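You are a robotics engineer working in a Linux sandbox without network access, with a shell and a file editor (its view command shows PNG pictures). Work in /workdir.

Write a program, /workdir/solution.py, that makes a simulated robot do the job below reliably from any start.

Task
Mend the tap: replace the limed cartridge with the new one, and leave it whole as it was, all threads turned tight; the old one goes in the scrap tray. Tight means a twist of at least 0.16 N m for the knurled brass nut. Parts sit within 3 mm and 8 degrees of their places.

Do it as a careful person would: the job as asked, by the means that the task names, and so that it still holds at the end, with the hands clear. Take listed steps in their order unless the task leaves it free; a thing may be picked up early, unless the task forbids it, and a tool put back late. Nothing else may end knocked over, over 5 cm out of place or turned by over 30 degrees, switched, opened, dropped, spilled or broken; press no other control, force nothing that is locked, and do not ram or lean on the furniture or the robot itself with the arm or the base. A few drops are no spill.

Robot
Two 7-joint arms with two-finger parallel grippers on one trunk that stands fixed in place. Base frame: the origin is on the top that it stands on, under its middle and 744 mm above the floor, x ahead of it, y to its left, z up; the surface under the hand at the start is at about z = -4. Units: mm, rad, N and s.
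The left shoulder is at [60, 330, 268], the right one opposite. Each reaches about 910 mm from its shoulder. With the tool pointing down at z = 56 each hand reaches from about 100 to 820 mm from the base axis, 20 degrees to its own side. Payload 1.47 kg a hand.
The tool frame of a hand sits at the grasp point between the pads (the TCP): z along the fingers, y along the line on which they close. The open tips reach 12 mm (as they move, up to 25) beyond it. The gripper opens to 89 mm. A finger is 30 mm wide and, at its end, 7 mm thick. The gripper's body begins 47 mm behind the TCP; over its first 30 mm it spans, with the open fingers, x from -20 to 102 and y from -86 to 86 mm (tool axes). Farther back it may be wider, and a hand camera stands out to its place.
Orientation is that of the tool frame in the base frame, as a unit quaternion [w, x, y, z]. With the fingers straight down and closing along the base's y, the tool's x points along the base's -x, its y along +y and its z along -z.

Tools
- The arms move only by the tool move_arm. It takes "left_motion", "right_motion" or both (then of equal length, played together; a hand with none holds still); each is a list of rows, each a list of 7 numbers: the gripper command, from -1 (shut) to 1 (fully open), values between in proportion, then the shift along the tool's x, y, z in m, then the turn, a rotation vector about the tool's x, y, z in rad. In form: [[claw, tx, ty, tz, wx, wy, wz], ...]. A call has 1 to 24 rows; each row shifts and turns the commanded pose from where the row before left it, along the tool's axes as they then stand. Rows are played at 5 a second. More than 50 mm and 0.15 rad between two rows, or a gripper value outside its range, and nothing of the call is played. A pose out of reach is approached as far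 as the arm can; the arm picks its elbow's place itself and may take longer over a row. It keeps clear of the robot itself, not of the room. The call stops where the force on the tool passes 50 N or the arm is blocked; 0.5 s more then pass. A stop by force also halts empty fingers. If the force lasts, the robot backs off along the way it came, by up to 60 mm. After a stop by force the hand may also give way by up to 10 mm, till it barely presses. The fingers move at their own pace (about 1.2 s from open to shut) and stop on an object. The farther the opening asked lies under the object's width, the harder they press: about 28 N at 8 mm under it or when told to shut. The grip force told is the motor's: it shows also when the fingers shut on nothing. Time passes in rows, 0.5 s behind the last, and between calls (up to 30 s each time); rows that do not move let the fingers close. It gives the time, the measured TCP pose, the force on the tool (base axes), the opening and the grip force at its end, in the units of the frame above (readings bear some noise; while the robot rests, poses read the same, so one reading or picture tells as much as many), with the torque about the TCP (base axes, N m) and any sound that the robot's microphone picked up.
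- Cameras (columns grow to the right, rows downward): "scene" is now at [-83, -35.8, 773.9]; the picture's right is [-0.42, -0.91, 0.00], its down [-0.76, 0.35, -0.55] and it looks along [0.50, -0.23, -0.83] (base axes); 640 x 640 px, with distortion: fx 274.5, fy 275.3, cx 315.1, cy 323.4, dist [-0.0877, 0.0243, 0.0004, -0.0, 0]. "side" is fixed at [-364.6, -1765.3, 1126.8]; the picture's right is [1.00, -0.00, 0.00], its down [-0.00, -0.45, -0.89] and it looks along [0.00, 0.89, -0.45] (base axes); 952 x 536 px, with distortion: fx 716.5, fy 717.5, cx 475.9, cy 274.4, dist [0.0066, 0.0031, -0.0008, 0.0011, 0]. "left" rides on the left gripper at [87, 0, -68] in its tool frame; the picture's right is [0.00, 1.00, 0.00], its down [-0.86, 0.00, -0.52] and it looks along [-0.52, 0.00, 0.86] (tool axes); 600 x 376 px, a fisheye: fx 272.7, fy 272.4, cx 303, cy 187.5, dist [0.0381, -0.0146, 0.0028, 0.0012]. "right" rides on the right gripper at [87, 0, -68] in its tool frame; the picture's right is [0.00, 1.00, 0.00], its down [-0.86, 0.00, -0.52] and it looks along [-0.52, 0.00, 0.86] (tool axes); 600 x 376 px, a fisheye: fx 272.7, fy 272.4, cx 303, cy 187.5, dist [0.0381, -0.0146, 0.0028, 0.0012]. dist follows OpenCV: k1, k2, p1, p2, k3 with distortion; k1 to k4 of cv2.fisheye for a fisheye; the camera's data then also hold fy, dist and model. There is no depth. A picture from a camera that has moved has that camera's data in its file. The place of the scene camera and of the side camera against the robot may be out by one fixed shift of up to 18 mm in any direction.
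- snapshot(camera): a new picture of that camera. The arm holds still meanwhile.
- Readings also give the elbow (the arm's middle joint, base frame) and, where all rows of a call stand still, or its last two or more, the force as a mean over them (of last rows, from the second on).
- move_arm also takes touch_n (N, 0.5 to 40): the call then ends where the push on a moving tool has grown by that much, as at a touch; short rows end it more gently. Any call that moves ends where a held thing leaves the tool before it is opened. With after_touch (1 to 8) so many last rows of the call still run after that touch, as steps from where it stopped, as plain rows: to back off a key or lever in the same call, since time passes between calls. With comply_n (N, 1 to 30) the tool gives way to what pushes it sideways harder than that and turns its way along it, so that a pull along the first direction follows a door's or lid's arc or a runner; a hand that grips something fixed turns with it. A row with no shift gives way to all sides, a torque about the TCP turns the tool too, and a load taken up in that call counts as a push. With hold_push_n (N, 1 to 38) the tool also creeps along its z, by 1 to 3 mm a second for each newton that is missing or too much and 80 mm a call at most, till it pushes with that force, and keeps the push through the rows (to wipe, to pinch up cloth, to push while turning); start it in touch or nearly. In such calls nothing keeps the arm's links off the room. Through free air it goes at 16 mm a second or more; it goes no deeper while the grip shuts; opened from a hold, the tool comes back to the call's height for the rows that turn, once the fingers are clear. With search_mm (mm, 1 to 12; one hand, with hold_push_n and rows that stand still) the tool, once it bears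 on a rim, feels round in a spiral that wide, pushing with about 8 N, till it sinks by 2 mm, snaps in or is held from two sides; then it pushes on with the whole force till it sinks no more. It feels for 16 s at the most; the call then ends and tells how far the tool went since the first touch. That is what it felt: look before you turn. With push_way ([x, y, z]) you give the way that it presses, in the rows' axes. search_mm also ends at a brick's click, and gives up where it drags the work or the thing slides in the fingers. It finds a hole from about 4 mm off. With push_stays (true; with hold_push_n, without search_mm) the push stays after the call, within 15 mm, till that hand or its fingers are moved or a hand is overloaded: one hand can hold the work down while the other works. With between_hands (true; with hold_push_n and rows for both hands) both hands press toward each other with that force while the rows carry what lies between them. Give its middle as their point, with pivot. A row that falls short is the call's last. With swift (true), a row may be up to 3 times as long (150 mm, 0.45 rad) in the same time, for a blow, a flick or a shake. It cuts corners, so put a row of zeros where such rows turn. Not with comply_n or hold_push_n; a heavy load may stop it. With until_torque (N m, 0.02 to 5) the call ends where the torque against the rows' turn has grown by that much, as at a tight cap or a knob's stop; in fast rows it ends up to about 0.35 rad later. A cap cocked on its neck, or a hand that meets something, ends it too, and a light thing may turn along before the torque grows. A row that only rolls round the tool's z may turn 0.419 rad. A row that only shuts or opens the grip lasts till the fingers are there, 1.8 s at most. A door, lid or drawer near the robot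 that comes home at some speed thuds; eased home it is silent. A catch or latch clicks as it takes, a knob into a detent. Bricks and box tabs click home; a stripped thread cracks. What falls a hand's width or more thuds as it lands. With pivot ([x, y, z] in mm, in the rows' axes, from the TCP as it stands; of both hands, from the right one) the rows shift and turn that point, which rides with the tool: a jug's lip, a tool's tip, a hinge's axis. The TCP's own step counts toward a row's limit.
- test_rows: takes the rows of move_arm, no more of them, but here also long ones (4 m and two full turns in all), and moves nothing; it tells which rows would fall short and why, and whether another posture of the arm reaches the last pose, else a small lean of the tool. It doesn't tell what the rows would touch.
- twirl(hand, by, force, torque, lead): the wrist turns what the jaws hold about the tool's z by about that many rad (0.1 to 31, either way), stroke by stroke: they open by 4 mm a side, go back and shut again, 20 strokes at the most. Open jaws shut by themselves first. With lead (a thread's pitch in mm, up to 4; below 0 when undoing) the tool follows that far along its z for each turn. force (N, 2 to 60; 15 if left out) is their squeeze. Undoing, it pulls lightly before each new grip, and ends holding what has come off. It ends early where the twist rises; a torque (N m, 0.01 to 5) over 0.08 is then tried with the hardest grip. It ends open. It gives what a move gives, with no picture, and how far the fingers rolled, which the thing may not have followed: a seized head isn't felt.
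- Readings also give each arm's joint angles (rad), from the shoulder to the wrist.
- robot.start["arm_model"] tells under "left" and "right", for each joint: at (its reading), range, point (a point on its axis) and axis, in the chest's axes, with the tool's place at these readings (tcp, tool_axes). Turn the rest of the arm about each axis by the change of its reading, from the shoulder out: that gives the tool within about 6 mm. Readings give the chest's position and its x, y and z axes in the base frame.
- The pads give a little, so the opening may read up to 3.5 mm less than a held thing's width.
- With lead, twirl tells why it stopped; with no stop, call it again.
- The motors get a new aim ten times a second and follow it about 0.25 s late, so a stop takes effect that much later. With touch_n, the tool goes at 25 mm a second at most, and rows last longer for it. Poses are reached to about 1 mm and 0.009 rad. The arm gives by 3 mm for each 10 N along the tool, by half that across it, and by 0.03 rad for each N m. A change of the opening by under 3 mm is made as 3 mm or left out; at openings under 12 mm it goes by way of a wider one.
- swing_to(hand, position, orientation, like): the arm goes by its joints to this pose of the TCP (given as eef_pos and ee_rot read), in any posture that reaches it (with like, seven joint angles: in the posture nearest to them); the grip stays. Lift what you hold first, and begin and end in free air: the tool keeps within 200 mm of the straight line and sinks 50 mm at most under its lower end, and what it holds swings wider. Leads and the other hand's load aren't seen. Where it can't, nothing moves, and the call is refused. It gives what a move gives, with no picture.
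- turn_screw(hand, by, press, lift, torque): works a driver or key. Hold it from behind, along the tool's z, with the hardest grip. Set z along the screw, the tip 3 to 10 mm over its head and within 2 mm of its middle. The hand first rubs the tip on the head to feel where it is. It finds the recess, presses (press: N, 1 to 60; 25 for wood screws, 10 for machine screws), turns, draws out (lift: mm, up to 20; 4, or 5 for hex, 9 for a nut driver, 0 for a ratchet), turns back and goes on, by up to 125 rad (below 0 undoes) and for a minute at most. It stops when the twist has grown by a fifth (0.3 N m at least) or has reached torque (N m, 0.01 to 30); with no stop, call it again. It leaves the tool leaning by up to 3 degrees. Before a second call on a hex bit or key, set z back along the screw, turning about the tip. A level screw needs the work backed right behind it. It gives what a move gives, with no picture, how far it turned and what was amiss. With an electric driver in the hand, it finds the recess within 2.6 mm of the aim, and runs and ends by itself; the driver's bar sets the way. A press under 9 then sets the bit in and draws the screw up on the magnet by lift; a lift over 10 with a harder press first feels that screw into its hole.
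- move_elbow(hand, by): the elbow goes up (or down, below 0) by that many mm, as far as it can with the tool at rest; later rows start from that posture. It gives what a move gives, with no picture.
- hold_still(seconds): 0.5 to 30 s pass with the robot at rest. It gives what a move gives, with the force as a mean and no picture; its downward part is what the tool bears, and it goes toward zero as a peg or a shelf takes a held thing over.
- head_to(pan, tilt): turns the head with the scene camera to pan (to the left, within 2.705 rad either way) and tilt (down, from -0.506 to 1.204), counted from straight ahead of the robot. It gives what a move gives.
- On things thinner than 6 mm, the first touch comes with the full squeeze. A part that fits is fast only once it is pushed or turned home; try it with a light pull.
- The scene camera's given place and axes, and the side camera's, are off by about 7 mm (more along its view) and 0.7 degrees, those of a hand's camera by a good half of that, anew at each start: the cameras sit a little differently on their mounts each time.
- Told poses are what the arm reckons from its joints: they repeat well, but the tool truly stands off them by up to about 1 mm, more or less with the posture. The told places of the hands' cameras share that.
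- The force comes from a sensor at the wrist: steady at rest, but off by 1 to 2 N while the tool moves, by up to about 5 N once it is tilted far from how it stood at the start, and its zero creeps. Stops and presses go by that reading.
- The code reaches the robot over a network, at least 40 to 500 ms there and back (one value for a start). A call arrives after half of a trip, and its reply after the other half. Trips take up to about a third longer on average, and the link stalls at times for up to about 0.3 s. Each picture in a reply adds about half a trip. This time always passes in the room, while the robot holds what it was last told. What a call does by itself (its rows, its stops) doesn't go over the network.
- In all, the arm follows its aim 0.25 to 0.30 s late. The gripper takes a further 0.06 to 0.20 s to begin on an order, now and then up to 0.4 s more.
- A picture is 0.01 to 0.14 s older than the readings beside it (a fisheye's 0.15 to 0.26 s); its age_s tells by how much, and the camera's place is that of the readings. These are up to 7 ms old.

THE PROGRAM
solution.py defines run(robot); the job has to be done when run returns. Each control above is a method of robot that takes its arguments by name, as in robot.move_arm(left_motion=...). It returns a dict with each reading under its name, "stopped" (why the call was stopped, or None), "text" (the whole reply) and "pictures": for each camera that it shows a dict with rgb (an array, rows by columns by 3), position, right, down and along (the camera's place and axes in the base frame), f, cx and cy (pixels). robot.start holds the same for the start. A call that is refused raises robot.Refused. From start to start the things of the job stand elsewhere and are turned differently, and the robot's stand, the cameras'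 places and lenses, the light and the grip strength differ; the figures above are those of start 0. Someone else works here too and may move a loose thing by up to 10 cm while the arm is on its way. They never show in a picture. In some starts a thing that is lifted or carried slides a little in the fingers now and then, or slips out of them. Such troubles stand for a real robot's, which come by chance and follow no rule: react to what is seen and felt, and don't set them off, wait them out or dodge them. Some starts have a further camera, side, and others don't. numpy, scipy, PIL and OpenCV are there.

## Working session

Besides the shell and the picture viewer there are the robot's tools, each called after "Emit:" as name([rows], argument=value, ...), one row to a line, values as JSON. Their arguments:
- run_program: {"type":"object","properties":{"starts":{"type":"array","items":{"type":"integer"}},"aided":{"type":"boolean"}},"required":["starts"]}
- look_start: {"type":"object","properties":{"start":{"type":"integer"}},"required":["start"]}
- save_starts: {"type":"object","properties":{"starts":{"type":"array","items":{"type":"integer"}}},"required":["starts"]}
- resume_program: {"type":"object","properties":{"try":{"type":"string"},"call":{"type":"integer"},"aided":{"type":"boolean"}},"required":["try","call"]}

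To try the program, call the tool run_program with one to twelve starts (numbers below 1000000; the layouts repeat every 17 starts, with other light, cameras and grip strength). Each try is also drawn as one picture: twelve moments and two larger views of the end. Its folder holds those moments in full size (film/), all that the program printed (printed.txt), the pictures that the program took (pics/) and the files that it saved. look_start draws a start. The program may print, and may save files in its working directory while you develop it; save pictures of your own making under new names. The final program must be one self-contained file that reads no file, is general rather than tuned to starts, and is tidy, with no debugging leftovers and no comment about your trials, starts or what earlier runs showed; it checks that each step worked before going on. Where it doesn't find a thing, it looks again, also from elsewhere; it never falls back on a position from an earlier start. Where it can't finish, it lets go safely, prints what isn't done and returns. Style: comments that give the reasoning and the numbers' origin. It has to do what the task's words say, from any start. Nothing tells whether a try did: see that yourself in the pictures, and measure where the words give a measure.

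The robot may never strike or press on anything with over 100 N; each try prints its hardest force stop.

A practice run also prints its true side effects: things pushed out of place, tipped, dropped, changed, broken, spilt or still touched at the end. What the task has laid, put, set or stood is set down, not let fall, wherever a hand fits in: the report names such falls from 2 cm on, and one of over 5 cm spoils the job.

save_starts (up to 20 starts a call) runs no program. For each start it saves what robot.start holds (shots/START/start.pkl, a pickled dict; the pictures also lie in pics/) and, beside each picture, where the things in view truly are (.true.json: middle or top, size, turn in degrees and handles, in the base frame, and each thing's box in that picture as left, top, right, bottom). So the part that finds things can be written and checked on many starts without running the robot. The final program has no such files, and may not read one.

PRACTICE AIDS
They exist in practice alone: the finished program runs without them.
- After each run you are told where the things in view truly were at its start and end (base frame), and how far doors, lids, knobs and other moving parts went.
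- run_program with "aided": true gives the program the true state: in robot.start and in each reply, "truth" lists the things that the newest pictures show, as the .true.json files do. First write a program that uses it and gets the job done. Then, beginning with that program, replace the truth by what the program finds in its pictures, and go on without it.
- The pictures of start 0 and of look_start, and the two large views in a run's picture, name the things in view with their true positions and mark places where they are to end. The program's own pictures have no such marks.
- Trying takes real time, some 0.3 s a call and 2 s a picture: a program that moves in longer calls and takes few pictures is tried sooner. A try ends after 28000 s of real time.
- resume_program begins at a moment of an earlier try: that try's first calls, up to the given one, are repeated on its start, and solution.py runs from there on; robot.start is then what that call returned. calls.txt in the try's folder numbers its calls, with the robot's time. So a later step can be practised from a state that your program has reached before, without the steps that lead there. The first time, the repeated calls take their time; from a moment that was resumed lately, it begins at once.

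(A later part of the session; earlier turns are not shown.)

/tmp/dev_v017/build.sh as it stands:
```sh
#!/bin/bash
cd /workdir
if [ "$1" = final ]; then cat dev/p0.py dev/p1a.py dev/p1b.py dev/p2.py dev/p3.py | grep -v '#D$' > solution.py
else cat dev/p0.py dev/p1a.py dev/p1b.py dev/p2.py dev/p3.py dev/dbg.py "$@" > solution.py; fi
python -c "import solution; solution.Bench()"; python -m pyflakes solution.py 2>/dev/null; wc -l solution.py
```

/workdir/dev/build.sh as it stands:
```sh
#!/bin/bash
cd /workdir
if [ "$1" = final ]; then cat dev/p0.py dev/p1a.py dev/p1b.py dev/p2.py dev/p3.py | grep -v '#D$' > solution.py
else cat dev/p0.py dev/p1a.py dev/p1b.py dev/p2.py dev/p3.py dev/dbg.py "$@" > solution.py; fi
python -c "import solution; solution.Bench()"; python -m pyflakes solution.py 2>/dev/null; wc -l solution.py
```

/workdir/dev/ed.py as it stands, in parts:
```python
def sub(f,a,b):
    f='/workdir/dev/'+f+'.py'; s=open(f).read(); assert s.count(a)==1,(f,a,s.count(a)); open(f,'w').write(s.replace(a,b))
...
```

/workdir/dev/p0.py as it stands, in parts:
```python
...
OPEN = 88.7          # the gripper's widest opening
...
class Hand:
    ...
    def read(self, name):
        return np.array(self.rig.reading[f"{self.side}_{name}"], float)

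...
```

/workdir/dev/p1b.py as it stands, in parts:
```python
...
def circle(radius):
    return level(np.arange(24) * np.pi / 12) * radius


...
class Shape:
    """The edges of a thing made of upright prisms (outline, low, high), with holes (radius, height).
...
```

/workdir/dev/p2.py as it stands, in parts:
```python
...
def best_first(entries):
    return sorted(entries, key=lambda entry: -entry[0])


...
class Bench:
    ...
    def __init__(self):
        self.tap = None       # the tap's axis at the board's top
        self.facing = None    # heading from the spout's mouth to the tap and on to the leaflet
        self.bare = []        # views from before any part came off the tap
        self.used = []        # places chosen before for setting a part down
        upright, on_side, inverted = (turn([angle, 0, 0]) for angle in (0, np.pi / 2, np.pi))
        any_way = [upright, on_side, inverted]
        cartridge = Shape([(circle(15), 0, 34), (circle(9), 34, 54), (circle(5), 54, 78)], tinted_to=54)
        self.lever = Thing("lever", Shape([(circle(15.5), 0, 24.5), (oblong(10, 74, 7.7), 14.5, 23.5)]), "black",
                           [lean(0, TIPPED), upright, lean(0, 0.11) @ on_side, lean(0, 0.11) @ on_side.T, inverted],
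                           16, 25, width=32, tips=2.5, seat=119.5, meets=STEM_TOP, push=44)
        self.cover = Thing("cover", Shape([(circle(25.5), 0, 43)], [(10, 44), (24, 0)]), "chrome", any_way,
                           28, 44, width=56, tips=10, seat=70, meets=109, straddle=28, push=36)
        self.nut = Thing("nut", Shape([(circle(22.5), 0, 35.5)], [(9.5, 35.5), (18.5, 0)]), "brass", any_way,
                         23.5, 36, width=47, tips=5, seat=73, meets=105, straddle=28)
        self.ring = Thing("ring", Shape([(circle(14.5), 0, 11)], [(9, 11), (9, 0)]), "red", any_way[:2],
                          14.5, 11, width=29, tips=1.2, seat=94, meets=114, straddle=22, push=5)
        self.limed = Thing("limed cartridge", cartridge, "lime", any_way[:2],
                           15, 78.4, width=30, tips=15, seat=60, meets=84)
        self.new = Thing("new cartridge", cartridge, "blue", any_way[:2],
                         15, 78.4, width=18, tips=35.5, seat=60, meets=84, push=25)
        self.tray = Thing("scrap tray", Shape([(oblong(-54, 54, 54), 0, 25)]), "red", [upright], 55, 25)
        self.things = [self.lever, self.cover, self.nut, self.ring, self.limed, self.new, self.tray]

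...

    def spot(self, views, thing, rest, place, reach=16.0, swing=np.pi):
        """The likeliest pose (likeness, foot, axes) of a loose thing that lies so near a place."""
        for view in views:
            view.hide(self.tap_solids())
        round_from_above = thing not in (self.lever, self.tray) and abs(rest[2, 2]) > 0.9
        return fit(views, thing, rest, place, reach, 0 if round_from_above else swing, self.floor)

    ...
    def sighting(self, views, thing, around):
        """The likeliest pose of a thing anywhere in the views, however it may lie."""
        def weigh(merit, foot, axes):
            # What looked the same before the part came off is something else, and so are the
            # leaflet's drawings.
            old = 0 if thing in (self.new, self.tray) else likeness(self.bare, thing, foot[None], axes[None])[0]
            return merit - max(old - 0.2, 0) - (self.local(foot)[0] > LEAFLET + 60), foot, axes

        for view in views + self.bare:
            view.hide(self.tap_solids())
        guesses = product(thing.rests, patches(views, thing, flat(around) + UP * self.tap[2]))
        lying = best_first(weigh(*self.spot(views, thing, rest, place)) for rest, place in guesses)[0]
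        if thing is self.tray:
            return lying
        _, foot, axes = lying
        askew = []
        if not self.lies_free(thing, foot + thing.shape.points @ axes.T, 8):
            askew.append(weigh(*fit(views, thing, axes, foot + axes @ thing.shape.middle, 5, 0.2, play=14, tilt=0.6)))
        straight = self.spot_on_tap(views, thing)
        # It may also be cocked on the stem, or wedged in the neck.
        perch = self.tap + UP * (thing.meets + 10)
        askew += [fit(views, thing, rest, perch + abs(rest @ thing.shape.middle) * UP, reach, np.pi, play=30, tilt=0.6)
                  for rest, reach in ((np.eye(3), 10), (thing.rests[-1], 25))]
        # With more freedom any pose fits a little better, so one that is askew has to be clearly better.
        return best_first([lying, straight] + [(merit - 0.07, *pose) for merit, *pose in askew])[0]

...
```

```bash
cd /workdir && sed -n 331,620p dev/p3.py; cat dev/dbg.py dev/inject2.py dev/mc.sh; cat dev/ed.py
```

```text
            if not self.still_there(thing, view):
                self.find(thing, thing.at)
        return self.scrapped(bench.limed)

    def grip_yaws(self, part):
        """Yaws for gripping a standing part: if there is room, two at right angles, which centre it."""
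        hand, bench = self.hand, self.bench
        if part is bench.lever:
            def ease(side):
                twists = wrap(side + np.array([part.way - hand.easy_yaw(part.at),
                                               self.lever_way - hand.easy_yaw(bench.tap)]))
                return min(bench.grip_room(part, part.at, [part.way + side])[0], 8) - 8 * abs(twists).max()
            return [part.way + max((0, np.pi), key=ease)]
        yaws = hand.yaws(part.at)
        rooms = bench.grip_room(part, part.at, yaws)
        pairs = np.minimum(rooms[:-8], rooms[8:])
        best = np.argmax(np.minimum(pairs, 25) - 0.1 * abs(np.arange(15) - 7))
        return [yaws[best], yaws[best + 8]] if pairs[best] > 4 else [yaws[np.argmax(rooms)]]

    def pick_up(self, part):
        """Grip a standing part as it is to go on. It is looked at from above, and again at the last moment."""
        hand = self.hand
        tip = turn(np.cross(UP, part.axes[:, 2]))
        fingers = np.vstack(finger_points(part.gape)) - UP * part.hold
        for looked_anew in (False, True):
            axes = tip @ down(self.grip_yaws(part)[0])
            hand.grip(part.gape)
            self.go_over(part.at, axes)
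            view = self.look()
            if not self.still_there(part, view):
                raise Trouble(f"the {part.name} is not where it was")
            if looked_anew or self.way_is_free(view, part.at + fingers @ axes.T):
                break
        hand.creep(part.at - axes[:, 2] * (part.height + tip_reach(part.gape) + 25), axes)
        if not self.still_there(part, self.look()):
            raise Trouble(f"the {part.name} is not where it was")
        pos = part.at - axes[:, 2] * part.hold
        for yaw in self.grip_yaws(part):
            if hand.load:
                hand.release()
            axes = tip @ down(yaw)
            hand.go(pos + axes[:, 2] * ((hand.pos - pos) @ axes[:, 2]), axes)
            hand.creep(pos, axes)
            hand.take(part, part.width)

    def rescue(self, part):
        """Move a fallen part to a free place, and turn it toward upright as far as one grip can."""
        hand = self.hand
        pos, axes, width = self.reachable(self.bench.rescue_poses(hand, part),
                                          f"the hand can't get at the {part.name}", self.rescues)
        self.rescues.append((pos, axes))
        hand.grip(width + GAPE)
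        self.go_over(pos, axes)
        hand.creep(pos, axes)
        hand.tare()
        hand.take(part, width)
        hand.relax()
        self.lift_clear()
        self.put_away(part)

    # ------------------------------------------------------------ putting on the tap

    def ease_in(self, limit, spin=0.0):
        """Push in small steps and give way sideways, up to a force. True if the part went on."""
        hand = self.hand
        start = hand.pos[2]
        for _ in range(14):
            if hand.force[2] > limit or hand.pos[2] < start - 4:
                break
            push = flat(hand.force) * hand.GIVE - UP * 1.3
            hand.play([hand.row(hand.axes.T @ push, UP * spin)])
            hand.say('  ease') #D
        return hand.pos[2] < start - 4

    def feed_on(self, part, axes):
        """Lower a part onto the tap till it rests near its seat; where it catches, try beside."""
        hand = self.hand
        home = self.over_tap(part.seat + part.hold)
        self.go_over(home, axes, within=1.0)
        hand.say('over', part) #D
        hand.touch_down(hand.pos[2] - self.over_tap(part.meets + 8 + part.hold)[2], step=3)
        around = [level(angle) * radius for radius, count in ((1.3, 4), (2.5, 8))
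                  for angle in np.arange(count) * 2 * np.pi / count]
        for offset in [np.zeros(3)] + around:
            hand.go(flat(home + axes @ offset) + UP * hand.pos[2], axes, within=0.5)
            hand.tare()
            for _ in range(4):
                hand.shift(UP * (home[2] - 2 - hand.pos[2]), 1.2, touch_n=2.5)
                hand.say(f'TOUCH {part.name} gap {hand.pos[2] - home[2]:.1f} off {offset.round(1)}', part) #D
                # Seal, thread and snaps begin within 13 mm of the seat; a rim stops it 19 mm or more over it.
                if hand.pos[2] < home[2] + 13:
                    return
                if part is self.bench.new:
                    if self.ease_in(12, 0.1):
                        return
                    break
                if not self.ease_in(4):
                    break
            hand.relax()
            hand.shift(UP * 2.5)
        raise Trouble(f"the {part.name} does not go onto the tap")

    def press_home(self, part):
        """Let go, press on the part's top with the fingertips, and tell by the height if it is home."""
        hand = self.hand
        hand.relax()
        hand.release()
        home = self.over_tap(part.seat + part.height + tip_reach(part.straddle))
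        above = 32 if part is self.bench.new else 14
        hand.go(home + UP * above, step=15, within=0.8)
        hand.grip(part.straddle)
        if not hand.touch_down(above + 4):
            raise Trouble(f"the {part.name} is not to be felt on the tap")
        for _ in range(30):
            if hand.force[2] > part.push - 1 or "snap" in self.rig.reading["text"]:
                break
            hand.shift(flat(hand.force) * 0.1 - UP * min(2.5, 0.4 * (part.push - hand.force[2]) + 0.3))
        proud = hand.pos[2] - home[2]
        hand.say(f'HOME {part.name} {proud:.1f}', part) #D
        hand.relax()
        hand.go(self.over_tap(190), step=20)
        if not -4 < proud < 2:
            raise Trouble(f"the {part.name} sits {proud:.1f} mm off its place")

    def screw_on(self, nut):
        hand = self.hand
        rise = LEAD * STROKE / (2 * np.pi)
        for stroke in range(1, 10):
            hand.shift(-UP * 1.0)
            stiff = not hand.roll(-STROKE, -rise, step=0.2, until_torque=0.12)
            hand.say('screw', nut) #D
            hand.release()
            if stiff:
                break
            hand.roll(STROKE)
            self.seize(nut, self.tap_axes(STROKE / 2), nut.seat + nut.hold + max(6.5 - stroke * rise, 0))
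        self.seize(nut, self.tap_axes(max(hand.twist(), -1.0)), nut.seat + nut.hold)
        zero = hand.read("moment")[2]
        for _ in range(30):
            hand.roll(-0.04)
            hand.say('tighten', nut) #D
            if hand.read("moment")[2] - zero >= TIGHT:
                return
        raise Trouble("the nut does not come tight")

    def check_lever(self):
        lever = self.bench.lever
        self.hand.grip(OPEN)
        merit, lever.at, lever.axes = self.bench.spot_on_tap([self.look()], lever)
        self.hand.seen('AIM', lever, merit, lever.at, lever.axes); print('AIMED', np.degrees(wrap(lever.way - self.lever_way))) #D
        # Five of the eight degrees allowed; the rest is for the camera's error.
        if abs(wrap(lever.way - self.lever_way)) > np.radians(5):
            raise Trouble("the lever does not point as it did")

    def put_on(self, part):
        bench = self.bench
        if part is bench.lever:
            axes = down(yaw_of(turn(UP * self.lever_way) @ self.hand.grasp[1].T))
        else:
            axes = self.tap_axes(STROKE / 2 if part is bench.nut else np.clip(self.hand.twist(), -0.6, 1.5))
        self.feed_on(part, axes)
        if part is bench.nut:
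            self.screw_on(part)
        self.press_home(part)
        if part is bench.lever:
            self.check_lever()

    # ------------------------------------------------------------ the steps, and making good

    def let_go(self):
        """After a step has failed: park what the hand still carries, open it and take it up."""
        hand = self.hand
        # Fingers that lost their part take a second to shut.
        self.rig.do("hold_still", seconds=1.5)
        if hand.load and hand.opening < 6:
            hand.release()
        if hand.load:
            # The part may have slid down in the fingers, so it is taken to hang lower from now on.
            foot, held, _ = hand.grasp
            hand.grasp = (foot - 12 * hand.axes[2], held, hand.opening)
            if self.bench.on_tap(hand.pos):
                self.lift_clear()
            self.put_away(hand.load)
        hand.grip(hand.opening + 8)
        self.go_over(hand.pos, down(yaw_of(hand.axes)), within=40)

    def at_hand(self, part):
        """Whether a part is straight on the tap, or stands free on the mat with room to grip it."""
        bench, upright = self.bench, part.axes[2, 2]   # a cosine; a loose lever's is 0.97
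        if bench.on_tap(part.at):
            return upright > 0.99 and norm(flat(part.at - bench.tap)) < 7
        return (upright > 0.9 and bench.lies_free(part, part.points, 3)
                and bench.grip_room(part, part.at, self.grip_yaws(part)).min() > 2)

    def recover(self, part):
        """Find out where a part is, and stand it up on the mat unless it is at hand or done with."""
        self.let_go()
        for _ in range(5):
            self.find(part, part.at)
            if self.scrapped(part) or self.at_hand(part):
                return
            self.rescue(part)
        raise Trouble(f"the {part.name} does not stand up")

    def scrapped(self, part):
        return part is self.bench.limed and self.bench.in_tray(part.points).all()

    def move(self, part, deliver, tries=7):
        """Take a part from wherever it is and deliver it; when that goes wrong, make good and start over."""
        for number in range(tries):
            try:
                if number:
                    self.recover(part)
                loose = not self.bench.on_tap(part.at)
                if self.scrapped(part) or loose and deliver == self.park:
                    return
                (self.pick_up if loose else self.take_off)(part)
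                return deliver(part)
            except Trouble as trouble:
                if number == tries - 1:
                    raise
                print(f"Trying again: {trouble}.")
                self.hand.say('RETRY', part) #D

    def take_out_limed(self):
        limed = self.bench.limed
        try:
            self.move(limed, self.scrap)
        except Trouble as trouble:
            # With the old cartridge out but astray, the tap can still be made whole.
            if self.hand.load or self.bench.on_tap(limed.at):
                raise
            print(f"Going on although {trouble}.")

    def tidy_up(self):
        if not self.seen_scrapped():
            self.recover(self.bench.limed)
            self.move(self.bench.limed, self.scrap)

    def steps(self):
        bench = self.bench
        outer = [bench.lever, bench.cover, bench.nut, bench.ring]
        return {"find the tap": self.survey,
                **{f"take off the {part.name}": partial(self.move, part, self.park) for part in outer},
                "take out the limed cartridge": self.take_out_limed,
                **{f"put on the {part.name}": partial(self.move, part, self.put_on)
                   for part in [bench.new] + outer[::-1]},
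                "see that the limed cartridge is in the tray": self.tidy_up}

    def withdraw(self):
        """Whatever the hand still holds is lowered till it bears, and the hand goes up clear."""
        hand = self.hand
        part, hand.load = hand.load, None
        if part and hand.opening > 6:
            hand.touch_down(250, step=3)
        hand.grip(hand.opening + GAPE)
        hand.go(flat(hand.pos) + UP * max(hand.pos[2], 300), within=60)


def succeeds(step):
    try:
        step()
    except Trouble as trouble:
        print(f"Stopped: {trouble}.")
        return False
    return True


def run(robot):
    job = Job(robot)
    steps = job.steps()
    undone = list(dropwhile(lambda name: succeeds(steps[name]), steps))
    succeeds(job.withdraw)
    if undone:
        print("Not done:", ", ".join(undone))
    else:
        print("The tap is mended and whole, and the limed cartridge is in the scrap tray.")
    print('\n'*3000) #D

# ======== development only
import pickle, time
NAMES={'lever':'lever','cover':'cover','nut':'brass nut','ring':'pressure ring','limed cartridge':'limed cartridge','new cartridge':'new cartridge','tray':'scrap tray','scrap tray':'scrap tray','body':'tap body'}
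def T(o,name):
    for t in o.get('truth') or []:
        if NAMES[name] in t['name'] and 'centre' in t and 'goal' not in t['name']: return t
def say(s,t='',*parts):
    x=''; o=s.rig.reading
    for n in parts:
        n=getattr(n,'name',n); q=T(o,n)
        if q: x+=f" | {n} {q['centre']} y{q['yaw']} t{q['tilt']} in {(s.axes.T@(q['centre']-s.pos)).round(1).tolist()}"
    print(t,'t',o['time'],s.side[0],s.pos.tolist(),'yaw',round(np.degrees(yaw_of(s.axes))),'F',s.force.round(1).tolist(),'M',s.read('moment').tolist(),'w',s.opening,x,[l[:90] for l in o['text'].split('\n') if not l.startswith(('left','right','chest','head','time')) and 'as was asked' not in l])
Hand.say=say
_n=[0]; _last=[{}]
def seen(s,t,thing,merit,foot,axes):
    q=T(_last[0],thing.name); x=''
    if foot is None: return print(t,thing.name,'none')
    if q:
        c=foot+axes@[29.5*(thing.name=='lever'),0,thing.height/2]
        x=f"err {(c-q['centre']).round(1).tolist()} truetilt {q['tilt']}"+(f" dyaw {np.degrees(wrap(heading(axes[:,0])-np.radians(q['yaw']-90))):.1f}" if thing.name=='lever' else '')
    print(t,thing.name,'pic',_n[0],f'merit {merit:.2f}',foot.round(1).tolist(),'tilt',round(np.degrees(np.arccos(np.clip(axes[2,2],-1,1)))),x)
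Hand.seen=seen
if 'Job' in globals():
    _init=Job.__init__
    class Spy:
        def __init__(s,r,job): s.r,s.job=r,job
        def __getattr__(s,n): return getattr(s.r,n)
        def snapshot(s,camera):
            o=s.r.snapshot(camera=camera); _n[0]+=1; j=s.job; h=j.hand; B=j.bench
            old={t['name']:t for t in _last[0].get('truth') or [] if 'centre' in t}; old.update({t['name']:t for t in o.get('truth') or [] if 'centre' in t}); _last[0]={'truth':list(old.values())}
            pickle.dump({'pic':o['pictures'][camera],'truth':o.get('truth'),'p':h.pos,'R':h.axes,'w':h.opening,'side':h.side,'mount':j.mount,'tap':B.tap,'facing':B.facing,'things':[(t.at,t.axes) for t in B.things],'load':h.load and h.load_points()},open(f'{_n[0]:03d}.pkl','wb'))
            return o
    def init(s,robot): _init(s,Spy(robot,s)); globals()['JOB']=s
    Job.__init__=init
_play=Hand.play
def play(s,rows,**k):
    try: return _play(s,rows,**k)
    finally:
        if any(w in s.rig.reading['text'] for w in ('leant','heard','left the','slip')): s.say('  EVENT')
Hand.play=play
_go_over=Job.go_over; _rng=[]; _due=[None]; _cnt={}; _armed=[None]
def go_over(s,*a,**k):
    h=s.hand
    if h.load and _armed[0] is not h.grasp[0]:
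        if not _rng: _rng.append(np.random.default_rng(int(abs(s.bench.tap).sum())+SEED))
        r=_rng[0]; _armed[0]=h.grasp[0]; n=h.load.name; _due[0]=None
        if r.random()<PROB.get(n,PROB.get('all',0)) and _cnt.get(n,0)<MOST: _due[0]=s.rig.reading['time']+r.uniform(*((1,5) if "cart" in n else (2,8)))
    return _go_over(s,*a,**k)
Job.go_over=go_over
_play2=Hand.play
def play2(s,rows,**k):
    if s.load and _due[0] and _armed[0] is s.grasp[0]:
        i=max(int((_due[0]-s.rig.reading['time']-1)/0.2),0)
        if i<len(rows):
            _due[0]=None; n=s.load.name; _cnt[n]=_cnt.get(n,0)+1; c=(s.opening+12)/OPEN*2-1
            s.rig.do('move_arm',**{s.side+'_motion':(rows[:i]+[[c,*r[1:]] for r in rows[i:i+3]]+[[c,0,0,0,0,0,0]])[-24:]})
            print('INJECT',n,JOB.bench.local(s.pos).round().tolist())
            return _play2(s,[s.row()])
    return _play2(s,rows,**k)
Hand.play=play2
export OMP_NUM_THREADS=1 OPENBLAS_NUM_THREADS=1; cd /workdir; n=$1; k=$2; shift; shift
python dev/mc.py $n $k 0 "$@" > /tmp/m0 & python dev/mc.py $n $k 1 "$@" > /tmp/m1; wait; cat /tmp/m0 /tmp/m1 | grep -E 'Counter| (5|[GP][0-9]|ok[345])\('
def sub(f,a,b):
    f='/workdir/dev/'+f+'.py'; s=open(f).read(); assert s.count(a)==1,(f,a,s.count(a)); open(f,'w').write(s.replace(a,b))
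def block(f,a,b,new):
    f='/workdir/dev/'+f+'.py'; s=open(f).read(); i=s.index(a); j=s.index(b,i) if b else len(s); open(f,'w').write(s[:i]+new+s[j:])
```

```bash
cd /workdir && cat dev/sights.py dev/mc.py dev/lib.py; ls runs | tail -50
```

```text
import sys
exec(open('/workdir/dev/lib.py').read())
for f in sys.argv[4:]: exec(open(f).read())
K={'limed cartridge':'limed','new cartridge':'new','scrap tray':'tray'}; n=0; bad=0
for d0 in sorted(glob.glob(f'/workdir/runs/{sys.argv[1]}_start*'))[int(sys.argv[3])::2]:
    last=None
    for l in open(d0+'/printed.txt'):
        m=re.match(r'SIGHT (.*) pic (\d+) merit (\S+)',l)
        if not m or int(m[2])<8 or not re.search(sys.argv[2],m[1]): continue
        a=int(m[2]); S=[load_state(f'{d0}/{i:03d}.pkl') for i in range(a-3,a+1)]; d,B,_=S[-1]; part=getattr(B,K.get(m[1],m[1]))
        t=next((T(s[0],m[1]) for s in S if T(s[0],m[1])),None)
        key=(m[1],t and t['centre'])
        if key==last: continue
        last=key
        B.bare=[mkview(ld(f'{d0}/{i:03d}.pkl'),d['mount']) for i in range(2,7)]; t0=time.time()
        mer,foot,ax=B.sighting([s[2] for s in S],part,d['p']); n+=1
        c=foot+ax@[29.5*(m[1]=='lever'),0,part.height/2]; tl=np.degrees(np.arccos(np.clip(ax[2,2],-1,1)))
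        if not t or norm(c-t['centre'])>4 or abs(tl-t['tilt'])>8 or mer<0.47:
            bad+=1; print(d0[14:],a,m[1],f'{mer:.2f} (was {m[3]})',t and (c-t['centre']).round(),round(tl),t and t['tilt'],t and B.local(t['centre']).round(),f'{time.time()-t0:.0f}s',flush=True)
print(n,bad)
import sys
exec(open('/workdir/dev/lib.py').read())
for f in sys.argv[4:]: exec(open(f).read())
GAP=os.environ.get('GAP')
class R: pass
def hand(side,p,Rm,w):
    r=R(); r.reading={f'{side}_eef_pos':p,f'{side}_ee_rot':np.roll(Rotation.from_matrix(Rm).as_quat(),1),f'{side}_grip_width':w}; return Hand(r,side)
def reach(h,p,a):
    w=p-247*a[:,2]; return 215<h.span(w)<690 and norm(w[:2])>175
def first(h,P):
    for q in P:
        if reach(h,*q[:2]): return q
def grab(B,side,part,p,a,w):
    h=hand(side,p,a,w); h.grasp=((part.at-p)@a,a.T@part.axes,w); h.load=part; part.at=None; return h
def settle(B,h,p,a):
    part=h.load; ax=a@h.grasp[1]; at=p+a@h.grasp[0]; mid=at+ax@part.shape.middle
    lim={'new cartridge':0.45,'limed cartridge':0.45,'lever':0.6}.get(part.name,0.7)
    ang=lambda r:np.arccos(np.clip((ax@r[2])[2],-1,1))
    if ang(part.rests[0])<lim: u=ax@part.rests[0][2]
    elif part is B.lever: u=ax@min(part.rests[2:],key=ang)[2]
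    elif ax[2,2]<-0.75 and len(part.rests)>2: u=-ax[:,2]
    else: u=unit(UP-ax[:,2]*ax[2,2])
    c=np.cross(u,UP); ax=turn(unit(c)*np.arctan2(norm(c),u[2]))@ax
    part.axes=ax; part.at=mid-ax@part.shape.middle; part.at[2]+=B.tap[2]-part.points[:,2].min(); B.used.append(flat(p)+UP*B.tap[2])
def setup(L,upto):
    s,tap,facing,new,tray,ty=L; B=Bench(); B.tap,B.facing=tap.copy(),facing
    for p in B.things[:5]: p.at=tap+UP*p.seat
    B.lever.axes=turn(UP*(facing+np.pi)); B.new.at=new-UP*39; B.tray.at=flat(tray)+UP*tap[2]; B.tray.axes=turn(UP*ty)
    ends=B.place([[0,-170,0],[0,170,0]]); hs=sorted((hand(x,[310,430*(1 if x=='left' else -1),380],down(0),88) for x in ('left','right')),key=lambda h:h.span(ends).max())
    side,o=hs[0].side,hs[1]
    for part in B.things[:upto]:
        e=hs[0].easy_yaw(tap); tw=wrap(B.lever.way-e)
        h=grab(B,side,part,part.at+UP*part.hold,down(e+(min(tw,wrap(tw+np.pi),key=abs) if part is B.lever else 0)),part.width)
        q=first(h,B.parking_poses(h,o)); settle(B,h,*q)
    if upto==4: B.limed.at=B.tray.at+UP*4
    return B,side,o
if __name__=='__main__':
  name,N,half=sys.argv[1],int(sys.argv[2]),int(sys.argv[3]); rng=np.random.default_rng(1)
  Ls=[L for L in ld('/tmp/lay.pkl') if L[0]<17 or L[0] in (20,21,29,30)][half::2]; res=[]
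  for L in Ls:
    B,side,o=setup(L,min(4,['lever','cover','nut','ring','limed','new'].index(name))); part=getattr(B,name); home=part.at.copy(); used=list(B.used); line=[]
    rng=np.random.default_rng(L[0])
    for k in range(N):
        while 1:
            src=home if name=='new' else B.place([rng.uniform(-80,100),rng.uniform(-200,200),0])
            mid=flat(src+(B.tap-src)*max(rng.uniform(-1,0.7),0))+level(rng.uniform(0,6.3))*rng.uniform(20,80)
            part.axes=turn(UP*rng.uniform(0,6.3))@part.rests[rng.integers(1+(name=='lever'),len(part.rests))]; part.at=mid-part.axes@part.shape.middle; part.at[2]+=B.tap[2]-part.points[:,2].min()
            if GAP: part.at+=level(B.facing)*(rng.uniform(160,205)-B.depth(part.points-UP*12))-UP*12
            if (B.local(part.points)[:,0].min()>138 if GAP else abs(B.local(mid)[0]-10)<125) and ((part.points@WAYS.T)[:,None]-B.blocks(part)).max(2).min()>0: break
        B.used=list(used); B.leaflet=150; st='5'; worst=99; t=time.time()
        for i in range(5):
            h=hand(side,part.at,down(0),88); q=first(h,B.rescue_poses(h,part))
            if q is None: st=f'G{i}'; break
            r1=B.room(q[0]+closing_points(q[2])@q[1].T,B.blocks(part))
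            h=grab(B,side,part,*q); q=first(h,B.parking_poses(h,o))
            if q is None: st=f'P{i}'; break
            worst=min(worst,r1,B.room(q[0]+closing_points(h.opening)@q[1].T,B.blocks(part))); settle(B,h,*q)
            if part.axes[2,2]>0.9: st=f'ok{i+1}'; break
        res.append(st); line.append(f'{st}({worst:.0f},{time.time()-t:.0f}s)')
    print(L[0],side[0],' '.join(f'{int(B.local(t.at)[0])},{int(B.local(t.at)[1])}' for t in B.things[:4] if t is not part and not B.on_tap(t.at)),'|',*line,flush=True)
  import collections; print(collections.Counter(res))
import glob,pickle,re,time,json,os
for f in ('p0','p1a','p1b','p2'):
    if os.path.exists(f'/workdir/dev/{f}.py'): exec(open(f'/workdir/dev/{f}.py').read())
exec(open('/workdir/dev/dbg.py').read())
np.set_printoptions(suppress=True,linewidth=200,precision=2)
def ld(f): return pickle.load(open(f,'rb'))
def start_truth(s):
    tr=[]
    for f in glob.glob(f'/workdir/shots/{s}/**/*.true.json',recursive=True):
        j=json.load(open(f)); tr+=j if isinstance(j,list) else j.get('things',[])
    return {'truth':tr}
def draw(v,th,foot,axes,text='',half=50,sc=1.6):
    _,px,out,ol=th.shape.edges_seen(v,foot[None],axes[None]); c=np.int32(np.clip(px.mean(0),half,[600-half,376-half]))-half
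    i=cv2.resize(np.ascontiguousarray(v.picture['rgb'][c[1]:c[1]+2*half,c[0]:c[0]+2*half,::-1]),None,fx=sc,fy=sc,interpolation=cv2.INTER_CUBIC)
    for p,o in zip(px,ol): cv2.circle(i,tuple(np.int32((p-c+.5)*sc)),0,(0,255,255) if o else (255,255,0),-1)
    i=np.ascontiguousarray(i[::-1,::-1]); cv2.putText(i,text,(2,11),0,0.4,(255,0,255),1); return i
def sheet(ims,cols,out='/tmp/a.png'):
    while len(ims)%cols: ims.append(ims[0]*0)
    cv2.imwrite(out,np.vstack([np.hstack(ims[r:r+cols]) for r in range(0,len(ims),cols)]))
def mkview(d,mo): return View(d['pic'],mo,[d['p']+q@d['R'].T for q in finger_points(d['w'])])
def load_state(f):
    d=ld(f); B=Bench(); B.tap,B.facing=d['tap'],d['facing']
    for t,(a,x) in zip(B.things,d['things']): t.at,t.axes=a,x
    v=View(d['pic'],d['mount'],[d['p']+q@d['R'].T for q in finger_points(d['w'])+([d['load']] if d['load'] is not None else [])])
    return d,B,v
def masked(v): return np.ascontiguousarray(np.uint8(v.picture['rgb'][:,:,::-1]*(0.7+.3*v.field[...,None])+[60,0,0]*(1-v.field[...,None])))
015_start8
015_start9
016_start0
016_start12
016_start3
016_start7
017_start11
017_start2
017_start3
017_start7
018_start11
018_start3
019_start3
020_start11
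020_start2
020_start3
020_start7
021_start17
021_start18
021_start19
021_start20
021_start21
021_start22
021_start23
021_start24
021_start25
021_start26
021_start27
021_start28
026_start24
026_start25
026_start29
026_start30
026_start31
026_start32
027_start1
027_start12
027_start15
027_start4
027_start7
027_start9
028_start10
028_start12
028_start16
028_start3
028_start5
028_start7
028_start8
028_start9
029_start3
```

```bash
cd /workdir && python - <<'E'
exec(open('dev/ed.py').read())
sub('p2','Shape([(circle(25.5), 0, 43)], [(10, 44), (24, 0)])','Shape([(circle(26.5), 0, 42)], [(10, 44), (24, 0)])')
sub('p2','''        lying = best_first(weigh(*self.spot(views, thing, rest, place)) for rest, place in guesses)[0]
''','''        reach = max(16.0, thing.height / 3)   # a cartridge's colour is at one end of it
        lying = best_first(weigh(*self.spot(views, thing, rest, place, reach)) for rest, place in guesses)[0]
''')
sub('p2','def spot(self, views, thing, rest, place, reach=16.0, swing=np.pi):','def spot(self, views, thing, rest, place, reach, swing=np.pi):')
sub('inject2','c=(s.opening+12)/OPEN*2-1','c=min((s.opening+12)/OPEN*2-1,1)')
E
export OMP_NUM_THREADS=1 OPENBLAS_NUM_THREADS=1
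(timeout 560 python dev/sights.py '02[78]' 'cover|limed' 0 > /tmp/s0 & timeout 560 python dev/sights.py '02[78]' 'cover|limed' 1 > /tmp/s1; wait); cat /tmp/s0 /tmp/s1; dev/build.sh final
```

```text
028_start10 24 cover 0.44 (was 0.44) [-2.  2. -1.] 90 90 [109. 209.  28.] 3s
028_start10 29 cover 0.44 (was 0.39) [-1.  1. -0.] 90 90 [ 61. 220.  27.] 3s
028_start16 65 cover 0.29 (was 0.29) [  47. -241.   -3.] 90 158 [154. 233.  17.] 3s
19 3
027_start4 15 cover 0.31 (was 0.30) [-876. 2555.  739.] 90 90 [  197. -2612.  -725.] 4s
028_start12 11 cover 0.45 (was 0.43) [-2.  1. -2.] 90 90 [ 97. 236.  28.] 3s
028_start12 50 limed cartridge 0.38 (was 0.38) [ 19. -17.  -0.] 90 90 [-64. -11.  23.] 14s
028_start3 39 cover 0.46 (was 0.46) [-1. -1.  0.] 90 90 [ 13. 148.  26.] 3s
028_start3 43 cover 0.47 (was 0.43) [0. 1. 0.] 90 90 [-92. 173.  26.] 3s
18 5
1487 solution.py
```

```bash
cd /workdir && sed -i "s/'lever':0.6}/'lever':0.8}/" dev/mc.py && (nohup bash -c 'for p in new lever cover; do echo $p; bash dev/mc.sh $p 6; done; echo GAP; GAP=1 bash dev/mc.sh new 6' > /tmp/mc_all.txt 2>&1 &) ; echo started
```

```text
started
```

Emit:
run_program(starts=[102,103,104,105,106,107], aided=false)

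```text
start 102: the program ran to its end; ended at 714 s after 377 calls; force stops 0; side effects: none; picture: runs/030_start102/film.png
truly, at the start (base frame, mm): new cartridge middle [382.0, -273.0, 49.0], turned 80.0 degrees; chrome tap cover middle [266.0, -102.0, 102.0], turned -76.0 degrees; black tap lever middle [237.0, -110.0, 142.0], turned -76.0 degrees; scrap tray top [258.0, -275.0, 14.0], turned -76.0 degrees; scrap tray middle [258.0, -275.0, 22.0], turned -76.0 degrees; tap leaflet middle [528.0, -71.0, 130.0], turned -78.0 degrees; basin tap body middle [241.0, -108.0, 52.0], turned -76.0 degrees; tap work board middle [275.0, -100.0, 11.0], turned -76.0 degrees
truly, at the end (base frame, mm): new cartridge middle [265.0, -102.0, 109.0], turned 82.0 degrees; chrome tap cover middle [265.0, -102.0, 102.0], turned -29.0 degrees; black tap lever middle [236.0, -109.0, 142.0], turned -78.0 degrees; limed cartridge middle [255.0, -274.0, 53.0], turned 139.0 degrees; scrap tray top [258.0, -274.0, 14.0], turned -76.0 degrees; scrap tray middle [258.0, -274.0, 22.0], turned -76.0 degrees; basin tap body middle [241.0, -108.0, 52.0], turned -76.0 degrees; tap work board middle [275.0, -100.0, 11.0], turned -76.0 degrees; tap leaflet middle [528.0, -71.0, 130.0], turned -78.0 degrees; facial steamer plug middle [349.0, 796.0, 213.0], turned -76.0 degrees
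truly, parts that move: steamer tank lid turns from 0 (shut) to 115 (open) degrees: -0 at the start, -0 to -0 on the way, -0 at the end
The tap is mended and whole, and the limed cartridge is in the scrap tray.

start 103: the program ran to its end; ended at 685 s after 374 calls; force stops 0; side effects: none; picture: runs/030_start103/film.png
truly, at the start (base frame, mm): new cartridge middle [391.0, -274.0, 47.0], turned -57.0 degrees; chrome tap cover middle [249.0, -154.0, 100.0], turned -80.0 degrees; black tap lever middle [220.0, -159.0, 140.0], turned -80.0 degrees; scrap tray top [283.0, -296.0, 11.0], turned -89.0 degrees; tap leaflet middle [542.0, -179.0, 128.0], turned -74.0 degrees; basin tap body middle [225.0, -158.0, 49.0], turned -80.0 degrees; tap work board middle [259.0, -152.0, 8.0], turned -80.0 degrees; scrap tray middle [283.0, -296.0, 20.0], turned -89.0 degrees; red t-shirt middle [321.0, -772.0, 27.0], its own corners (two of the hem, then the upper outer ends) [[244.0, -791.0, -3.0], [313.0, -769.0, -3.0], [387.0, -860.0, -4.0], [253.0, -706.0, -4.0]], the middle of its top edge [407.0, -779.0, 0.0], 21% lying open
truly, at the end (base frame, mm): new cartridge middle [249.0, -154.0, 107.0], turned 42.0 degrees; chrome tap cover middle [249.0, -154.0, 100.0], turned -32.0 degrees; black tap lever middle [220.0, -160.0, 140.0], turned -79.0 degrees; limed cartridge middle [286.0, -295.0, 51.0], turned 133.0 degrees; scrap tray top [283.0, -296.0, 11.0], turned -89.0 degrees; scrap tray middle [283.0, -296.0, 20.0], turned -89.0 degrees; basin tap body middle [224.0, -158.0, 49.0], turned -80.0 degrees; tap work board middle [259.0, -152.0, 8.0], turned -80.0 degrees; tap leaflet middle [542.0, -179.0, 128.0], turned -74.0 degrees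; facial steamer plug middle [392.0, 737.0, 210.0], turned -80.0 degrees; steamer tank lid middle [186.0, 749.0, 210.0], turned to -0.0 degrees (shut 0.0, open 115.0); facial steamer cord middle [331.0, 723.0, 115.0]; facial steamer middle [204.0, 753.0, 225.0], turned -80.0 degrees; water jug middle [-8.0, 632.0, 168.0], turned -60.0 degrees
truly, parts that move: steamer tank lid turns from 0 (shut) to 115 (open) degrees: -0 at the start, -0 to -0 on the way, -0 at the end
The tap is mended and whole, and the limed cartridge is in the scrap tray.

start 104: the program ran to its end; ended at 679 s after 407 calls; force stops 0; side effects: none; picture: runs/030_start104/film.png
truly, at the start (base frame, mm): new cartridge middle [388.0, -277.0, 48.0], turned -34.0 degrees; chrome tap cover middle [281.0, -133.0, 101.0], turned -78.0 degrees; black tap lever middle [252.0, -139.0, 141.0], turned -78.0 degrees; limed cartridge middle [281.0, -133.0, 108.0], turned -78.0 degrees; scrap tray top [265.0, -304.0, 13.0], turned -78.0 degrees; tap leaflet middle [525.0, 27.0, 129.0], turned -78.0 degrees; basin tap body middle [256.0, -138.0, 51.0], turned -78.0 degrees; red t-shirt middle [366.0, -749.0, 28.0], its own corners (two of the hem, then the upper outer ends) [[290.0, -770.0, -2.0], [359.0, -746.0, -2.0], [435.0, -835.0, -2.0], [297.0, -685.0, -2.0]], the middle of its top edge [453.0, -754.0, 2.0], 21% lying open; tap work board middle [290.0, -131.0, 10.0], turned -78.0 degrees; scrap tray middle [265.0, -304.0, 21.0], turned -78.0 degrees
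truly, at the end (base frame, mm): new cartridge middle [280.0, -132.0, 108.0], turned -24.0 degrees; chrome tap cover middle [280.0, -133.0, 101.0], turned -110.0 degrees; black tap lever middle [251.0, -138.0, 141.0], turned -80.0 degrees; limed cartridge middle [267.0, -306.0, 52.0], turned 109.0 degrees; scrap tray top [266.0, -304.0, 13.0], turned -78.0 degrees; scrap tray middle [266.0, -304.0, 21.0], turned -78.0 degrees; basin tap body middle [256.0, -138.0, 51.0], turned -78.0 degrees; tap work board middle [291.0, -130.0, 10.0], turned -78.0 degrees; facial steamer middle [214.0, 773.0, 226.0], turned -78.0 degrees; facial steamer cord middle [343.0, 746.0, 116.0]; water jug middle [6.0, 648.0, 169.0], turned -58.0 degrees; tap leaflet middle [525.0, 27.0, 129.0], turned -78.0 degrees
truly, parts that move: steamer tank lid turns from 0 (shut) to 115 (open) degrees: -0 at the start, -0 to -0 on the way, -0 at the end
Trying again: the lever does not point as it did.
The tap is mended and whole, and the limed cartridge is in the scrap tray.

start 105: the program ran to its end; ended at 801 s after 442 calls; force stops 0; side effects: none; picture: runs/030_start105/film.png
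truly, at the start (base frame, mm): new cartridge middle [398.0, -255.0, 42.0], turned 171.0 degrees; chrome tap cover middle [311.0, -176.0, 95.0], turned -100.0 degrees; black tap lever middle [282.0, -171.0, 135.0], turned -100.0 degrees; scrap tray top [233.0, -330.0, 6.0], turned -100.0 degrees; basin tap body middle [286.0, -172.0, 44.0], turned -100.0 degrees; tap leaflet middle [590.0, -174.0, 123.0], turned -97.0 degrees; tap work board middle [321.0, -178.0, 3.0], turned -100.0 degrees; scrap tray middle [233.0, -330.0, 15.0], turned -100.0 degrees
truly, at the end (base frame, mm): new cartridge middle [310.0, -176.0, 102.0], turned 124.0 degrees; chrome tap cover middle [310.0, -176.0, 95.0], turned -34.0 degrees; black tap lever middle [281.0, -171.0, 135.0], turned -100.0 degrees; limed cartridge middle [220.0, -328.0, 46.0], turned 98.0 degrees; scrap tray top [233.0, -330.0, 6.0], turned -100.0 degrees; scrap tray middle [233.0, -330.0, 15.0], turned -100.0 degrees; basin tap body middle [286.0, -172.0, 44.0], turned -100.0 degrees; water jug middle [347.0, 650.0, 163.0], turned -80.0 degrees; tap work board middle [321.0, -178.0, 3.0], turned -100.0 degrees; tap leaflet middle [590.0, -174.0, 123.0], turned -97.0 degrees; steamer tank lid middle [569.0, 692.0, 205.0], turned to -0.0 degrees (shut 0.0, open 115.0); steamer switch middle [512.0, 710.0, 121.0], turned to -0.0 degrees (shut 0.0, open 16.0); facial steamer middle [587.0, 689.0, 219.0], turned -100.0 degrees
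truly, parts that move: steamer tank lid turns from 0 (shut) to 115 (open) degrees: -0 at the start, -0 to -0 on the way, -0 at the end; steamer switch turns from 0 (shut) to 16 (open) degrees: -0 at the start, -0 to -0 on the way, -0 at the end
Trying again: the cover is not where it was.
The tap is mended and whole, and the limed cartridge is in the scrap tray.

start 106: the program ran to its end; ended at 825 s after 418 calls; force stops 0; side effects: none; picture: runs/030_start106/film.png
truly, at the start (base frame, mm): new cartridge middle [459.0, -138.0, 43.0], turned -158.0 degrees; chrome tap cover middle [371.0, -157.0, 96.0], turned -80.0 degrees; black tap lever middle [342.0, -162.0, 136.0], turned -80.0 degrees; scrap tray top [363.0, -299.0, 8.0], turned 2.0 degrees; tap leaflet middle [648.0, -74.0, 124.0], turned -82.0 degrees; basin tap body middle [346.0, -161.0, 46.0], turned -80.0 degrees; scrap tray middle [363.0, -299.0, 16.0], turned 2.0 degrees; tap work board middle [381.0, -156.0, 5.0], turned -80.0 degrees
truly, at the end (base frame, mm): new cartridge middle [371.0, -157.0, 103.0], turned 144.0 degrees; knurled brass nut middle [371.0, -157.0, 95.0], turned -176.0 degrees; chrome tap cover middle [261.0, 6.0, 26.0], turned -106.0 degrees; black tap lever middle [378.0, -14.0, 13.0], turned -81.0 degrees; limed cartridge middle [363.0, -298.0, 47.0], turned 171.0 degrees; scrap tray top [363.0, -299.0, 8.0], turned 2.0 degrees; basin tap body middle [347.0, -162.0, 46.0], turned -80.0 degrees; tap work board middle [381.0, -155.0, 5.0], turned -80.0 degrees; facial steamer middle [335.0, 750.0, 221.0], turned -80.0 degrees; facial steamer plug middle [523.0, 732.0, 207.0], turned -80.0 degrees; facial steamer cord middle [462.0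, 719.0, 111.0]; scrap tray middle [363.0, -299.0, 16.0], turned 2.0 degrees; tap leaflet middle [648.0, -74.0, 124.0], turned -82.0 degrees
truly, parts that move: steamer tank lid turns from 0 (shut) to 115 (open) degrees: -0 at the start, -0 to -0 on the way, -0 at the end
Trying again: the cover is not where it was.
Trying again: the cover is not where it was.
Trying again: the cover is not where it was.
Trying again: the cover is not where it was.
Trying again: the cover is not where it was.
Trying again: the cover is not where it was.
Stopped: the cover is not where it was.
Not done: put on the cover, put on the lever, see that the limed cartridge is in the tray

start 107: the program ran to its end; ended at 790 s after 443 calls; force stops 0; side effects: none; picture: runs/030_start107/film.png
truly, at the start (base frame, mm): new cartridge middle [402.0, -18.0, 47.0], turned -74.0 degrees; chrome tap cover middle [249.0, -1.0, 100.0], turned -58.0 degrees; black tap lever middle [224.0, -16.0, 140.0], turned -58.0 degrees; scrap tray top [294.0, -167.0, 12.0], turned -58.0 degrees; tap leaflet middle [515.0, 124.0, 128.0], turned -61.0 degrees; scrap tray middle [294.0, -167.0, 20.0], turned -58.0 degrees; basin tap body middle [228.0, -14.0, 50.0], turned -58.0 degrees; tap work board middle [258.0, 5.0, 9.0], turned -58.0 degrees
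truly, at the end (base frame, mm): new cartridge middle [249.0, 0.0, 107.0], turned -117.0 degrees; chrome tap cover middle [249.0, 0.0, 100.0], turned -90.0 degrees; black tap lever middle [224.0, -16.0, 140.0], turned -58.0 degrees; limed cartridge middle [302.0, -160.0, 51.0], turned 135.0 degrees; scrap tray top [294.0, -167.0, 12.0], turned -58.0 degrees; scrap tray middle [294.0, -167.0, 20.0], turned -58.0 degrees; basin tap body middle [228.0, -13.0, 50.0], turned -58.0 degrees; tap work board middle [258.0, 5.0, 9.0], turned -58.0 degrees; tap leaflet middle [515.0, 124.0, 128.0], turned -61.0 degrees
Trying again: the nut slipped in the fingers.
Trying again: the cover slipped in the fingers.
The tap is mended and whole, and the limed cartridge is in the scrap tray.
```

```bash
cd /workdir && cat /tmp/mc_all.txt; ls runs/030_start106 runs/030_start106/pics | head -120 | tr '\n' ' '; cat dev/mont.py; grep -n snapshot runs/030_start106/calls.txt | head -40 | tr '\n' ';'; cat runs/030_start106/pics/$(ls runs/030_start106/pics | grep json | sed -n 20p)
```

```text
new
8 r 22,139 59,220 60,-240 -80,200 | ok2(5,2s) ok2(8,3s) ok1(3,3s) ok2(10,3s) ok3(6,4s) ok2(3,3s)
20 r 22,139 60,220 60,-240 -79,200 | ok1(5,2s) ok3(8,4s) ok1(-1,1s) ok2(5,2s) ok1(6,1s) ok1(6,1s)
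Counter({'ok1': 34, 'ok2': 24, 'ok3': 2})
Counter({'ok1': 33, 'ok2': 27})
lever
2 r  | ok1(1,1s) ok1(3,1s) ok2(9,3s) ok3(5,4s) ok3(9,5s) ok1(27,2s)
4 r  | ok3(14,5s) ok2(-15,3s) ok1(23,1s) ok3(14,5s) ok3(9,5s) ok1(35,1s)
10 r  | ok2(2,2s) ok1(10,1s) ok3(5,6s) ok1(10,1s) ok1(22,1s) ok2(11,4s)
Counter({'ok1': 33, 'ok2': 21, 'ok3': 6})
5 r  | ok1(33,1s) ok1(26,1s) ok1(2,2s) ok1(12,1s) ok3(23,4s) ok1(12,1s)
16 r  | ok2(1,3s) ok1(26,1s) ok1(5,1s) ok3(1,5s) ok1(30,1s) ok1(21,1s)
Counter({'ok1': 34, 'ok2': 24, 'ok3': 2})
cover
10 r 2,139 | ok1(2,1s) ok1(2,1s) ok2(-6,2s) ok2(0,2s) ok2(0,3s) 5(0,7s)
Counter({'ok2': 39, 'ok1': 20, '5': 1})
1 r 42,140 | P0(99,1s) P0(99,2s) P0(99,1s) P0(99,1s) 5(1,5s) P0(99,2s)
9 l 42,140 | ok2(11,3s) ok2(8,3s) ok2(6,3s) ok1(0,1s) ok3(6,5s) ok1(16,1s)
11 r 22,139 | ok1(1,1s) P0(99,2s) ok2(1,2s) P0(99,2s) P0(99,2s) ok2(1,2s)
Counter({'ok2': 26, 'ok1': 24, 'P0': 8, '5': 1, 'ok3': 1})
GAP
8 r 22,139 59,220 60,-240 -80,200 | ok2(-48,3s) ok3(-20,4s) ok2(-17,3s) ok1(-44,1s) ok3(-38,5s) ok2(-55,3s)
12 r 22,140 59,220 -80,200 79,-219 | ok3(-47,4s) ok3(-50,5s) ok3(-17,4s) ok2(-40,3s) ok3(-42,4s) ok1(-53,1s)
20 r 22,139 60,220 60,-240 -79,200 | ok3(-22,4s) ok1(-54,1s) ok2(-40,3s) ok1(-44,1s) ok1(-50,1s) ok2(-48,3s)
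Counter({'ok2': 40, 'ok1': 13, 'ok3': 7})
21 r 62,139 -79,180 60,240 60,-240 | ok1(-40,1s) ok2(-37,3s) ok3(-35,4s) ok2(-40,3s) ok3(-31,4s) ok2(-44,3s)
30 r 22,140 60,220 80,-240 80,120 | ok1(-45,1s) ok2(-41,2s) ok3(-30,4s) ok3(-43,4s) ok2(-46,3s) ok2(-18,2s)
Counter({'ok2': 51, 'ok1': 5, 'ok3': 4})
runs/030_start106: calls.txt film film.png pics printed.txt solution.py  runs/030_start106/pics: 000_left.json 000_left.png 000_right.json 000_right.png 000_scene.json 000_scene.png 000_side.json 000_side.png 001_scene.json 001_scene.png 005_right.json 005_right.png 007_right.json 007_right.png 010_right.json 010_right.png 012_right.json 012_right.png 015_right.json 015_right.png 036_right.json 036_right.png 069_right.json 069_right.png 131_right.json 131_right.png 150_right.json 150_right.png 187_right.json 187_right.png 198_right.json 198_right.png 202_right.json 202_right.png 204_right.json 204_right.png 250_right.json 250_right.png 254_right.json 254_right.png 285_right.json 285_right.png 287_right.json 287_right.png 352_right.json 352_right.png 355_right.json 355_right.png 361_right.json 361_right.png 363_right.json 363_right.png 366_right.json 366_right.png 368_right.json 368_right.png 371_right.json 371_right.png 373_right.json 373_right.png 379_right.json 379_right.png 381_right.json 381_right.png 384_right.json 384_right.png 386_right.json 386_right.png 389_right.json 389_right.png 391_right.json 391_right.png 397_right.json 397_right.png 400_right.json 400_right.png 402_right.json 402_right.png 404_right.json 404_right.png 407_right.json 407_right.png 410_right.json 410_right.png 416_right.json 416_right.png 419_right.json 419_right.png 421_right.json 421_right.png 423_right.json 423_right.png 426_right.json 426_right.png 429_right.json 429_right.png 435_right.json 435_right.png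 437_right.json 437_right.png 440_right.json 440_right.png 442_right.json 442_right.png 445_right.json 445_right.png 448_right.json 448_right.png 454_right.json 454_right.png 456_right.json import sys,cv2,numpy as np
# usage: mont.py out cols scale [crop=x0,y0,x1,y1] files...
out,cols,sc=sys.argv[1],int(sys.argv[2]),float(sys.argv[3]); fs=sys.argv[4:]; crop=None; rot=True; gam=1
while '=' in fs[0]:
    k,v=fs[0].split('='); fs=fs[1:]
    if k=='crop': crop=list(map(int,v.split(',')))
    if k=='rot': rot=int(v)
    if k=='gam': gam=float(v)
ims=[]
for f in fs:
    i=cv2.imread(f)
    if crop: i=i[crop[1]:crop[3],crop[0]:crop[2]]
    if rot: i=i[::-1,::-1]
    if gam!=1: i=(255*(i/255.)**gam).astype(np.uint8)
    i=cv2.resize(i,None,fx=sc,fy=sc,interpolation=cv2.INTER_CUBIC if sc>1 else cv2.INTER_AREA)
    if ims and i.shape!=ims[0].shape: i=cv2.resize(i,ims[0].shape[1::-1])
    cv2.putText(i,'/'.join(f.replace('runs/','').replace('pics/','').split('/')[-2:])[:-4],(4,14),0,0.45,(0,255,255),1); ims.append(i)
while len(ims)%cols: ims.append(ims[0]*0)
cv2.imwrite(out,np.vstack([np.hstack(ims[r:r+cols]) for r in range(0,len(ims),cols)]))
1:1 0.2 s snapshot;4:4 8.1 s snapshot;6:6 11.5 s snapshot;8:8 14.1 s snapshot;10:10 17.1 s snapshot;12:12 21.1 s snapshot;28:28 63.9 s snapshot;53:53 109.8 s snapshot;105:105 207.0 s snapshot;122:122 238.9 s snapshot;155:155 301.3 s snapshot;165:165 318.0 s snapshot;168:168 323.6 s snapshot;170:170 327.1 s snapshot;213:213 393.3 s snapshot;216:216 401.2 s snapshot;245:245 457.6 s snapshot;247:247 464.2 s snapshot;307:307 595.0 s snapshot;310:310 602.4 s snapshot;316:316 612.5 s snapshot;318:318 615.9 s snapshot;320:320 619.3 s snapshot;322:322 622.9 s snapshot;325:325 632.7 s snapshot;327:327 638.1 s snapshot;333:333 648.4 s snapshot;335:335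 651.8 s snapshot;337:337 655.2 s snapshot;339:339 658.6 s snapshot;342:342 668.3 s snapshot;344:344 673.7 s snapshot;350:350 683.9 s snapshot;352:352 687.4 s snapshot;354:354 690.8 s snapshot;356:356 694.2 s snapshot;359:359 704.2 s snapshot;362:362 710.9 s snapshot;368:368 721.4 s snapshot;370:370 724.8 s snapshot;{"position": [535.5, -442.4, 129.2], "right": [-0.6589, -0.7523, -0.0052], "down": [-0.6463, 0.5625, 0.5157], "along": [-0.385, 0.3431, -0.8567], "f": 272.7, "cx": 303.0, "cy": 187.5, "fy": 272.4, "dist": [0.0381, -0.0146, 0.0028, 0.0012], "model": "fisheye", "age_s": 0.227}
```

```bash
cd /workdir && python dev/mont.py /tmp/a.png 2 1 runs/030_start106/pics/{352,355,361,363,371,373}_right.png
```

```text
(no output)
```

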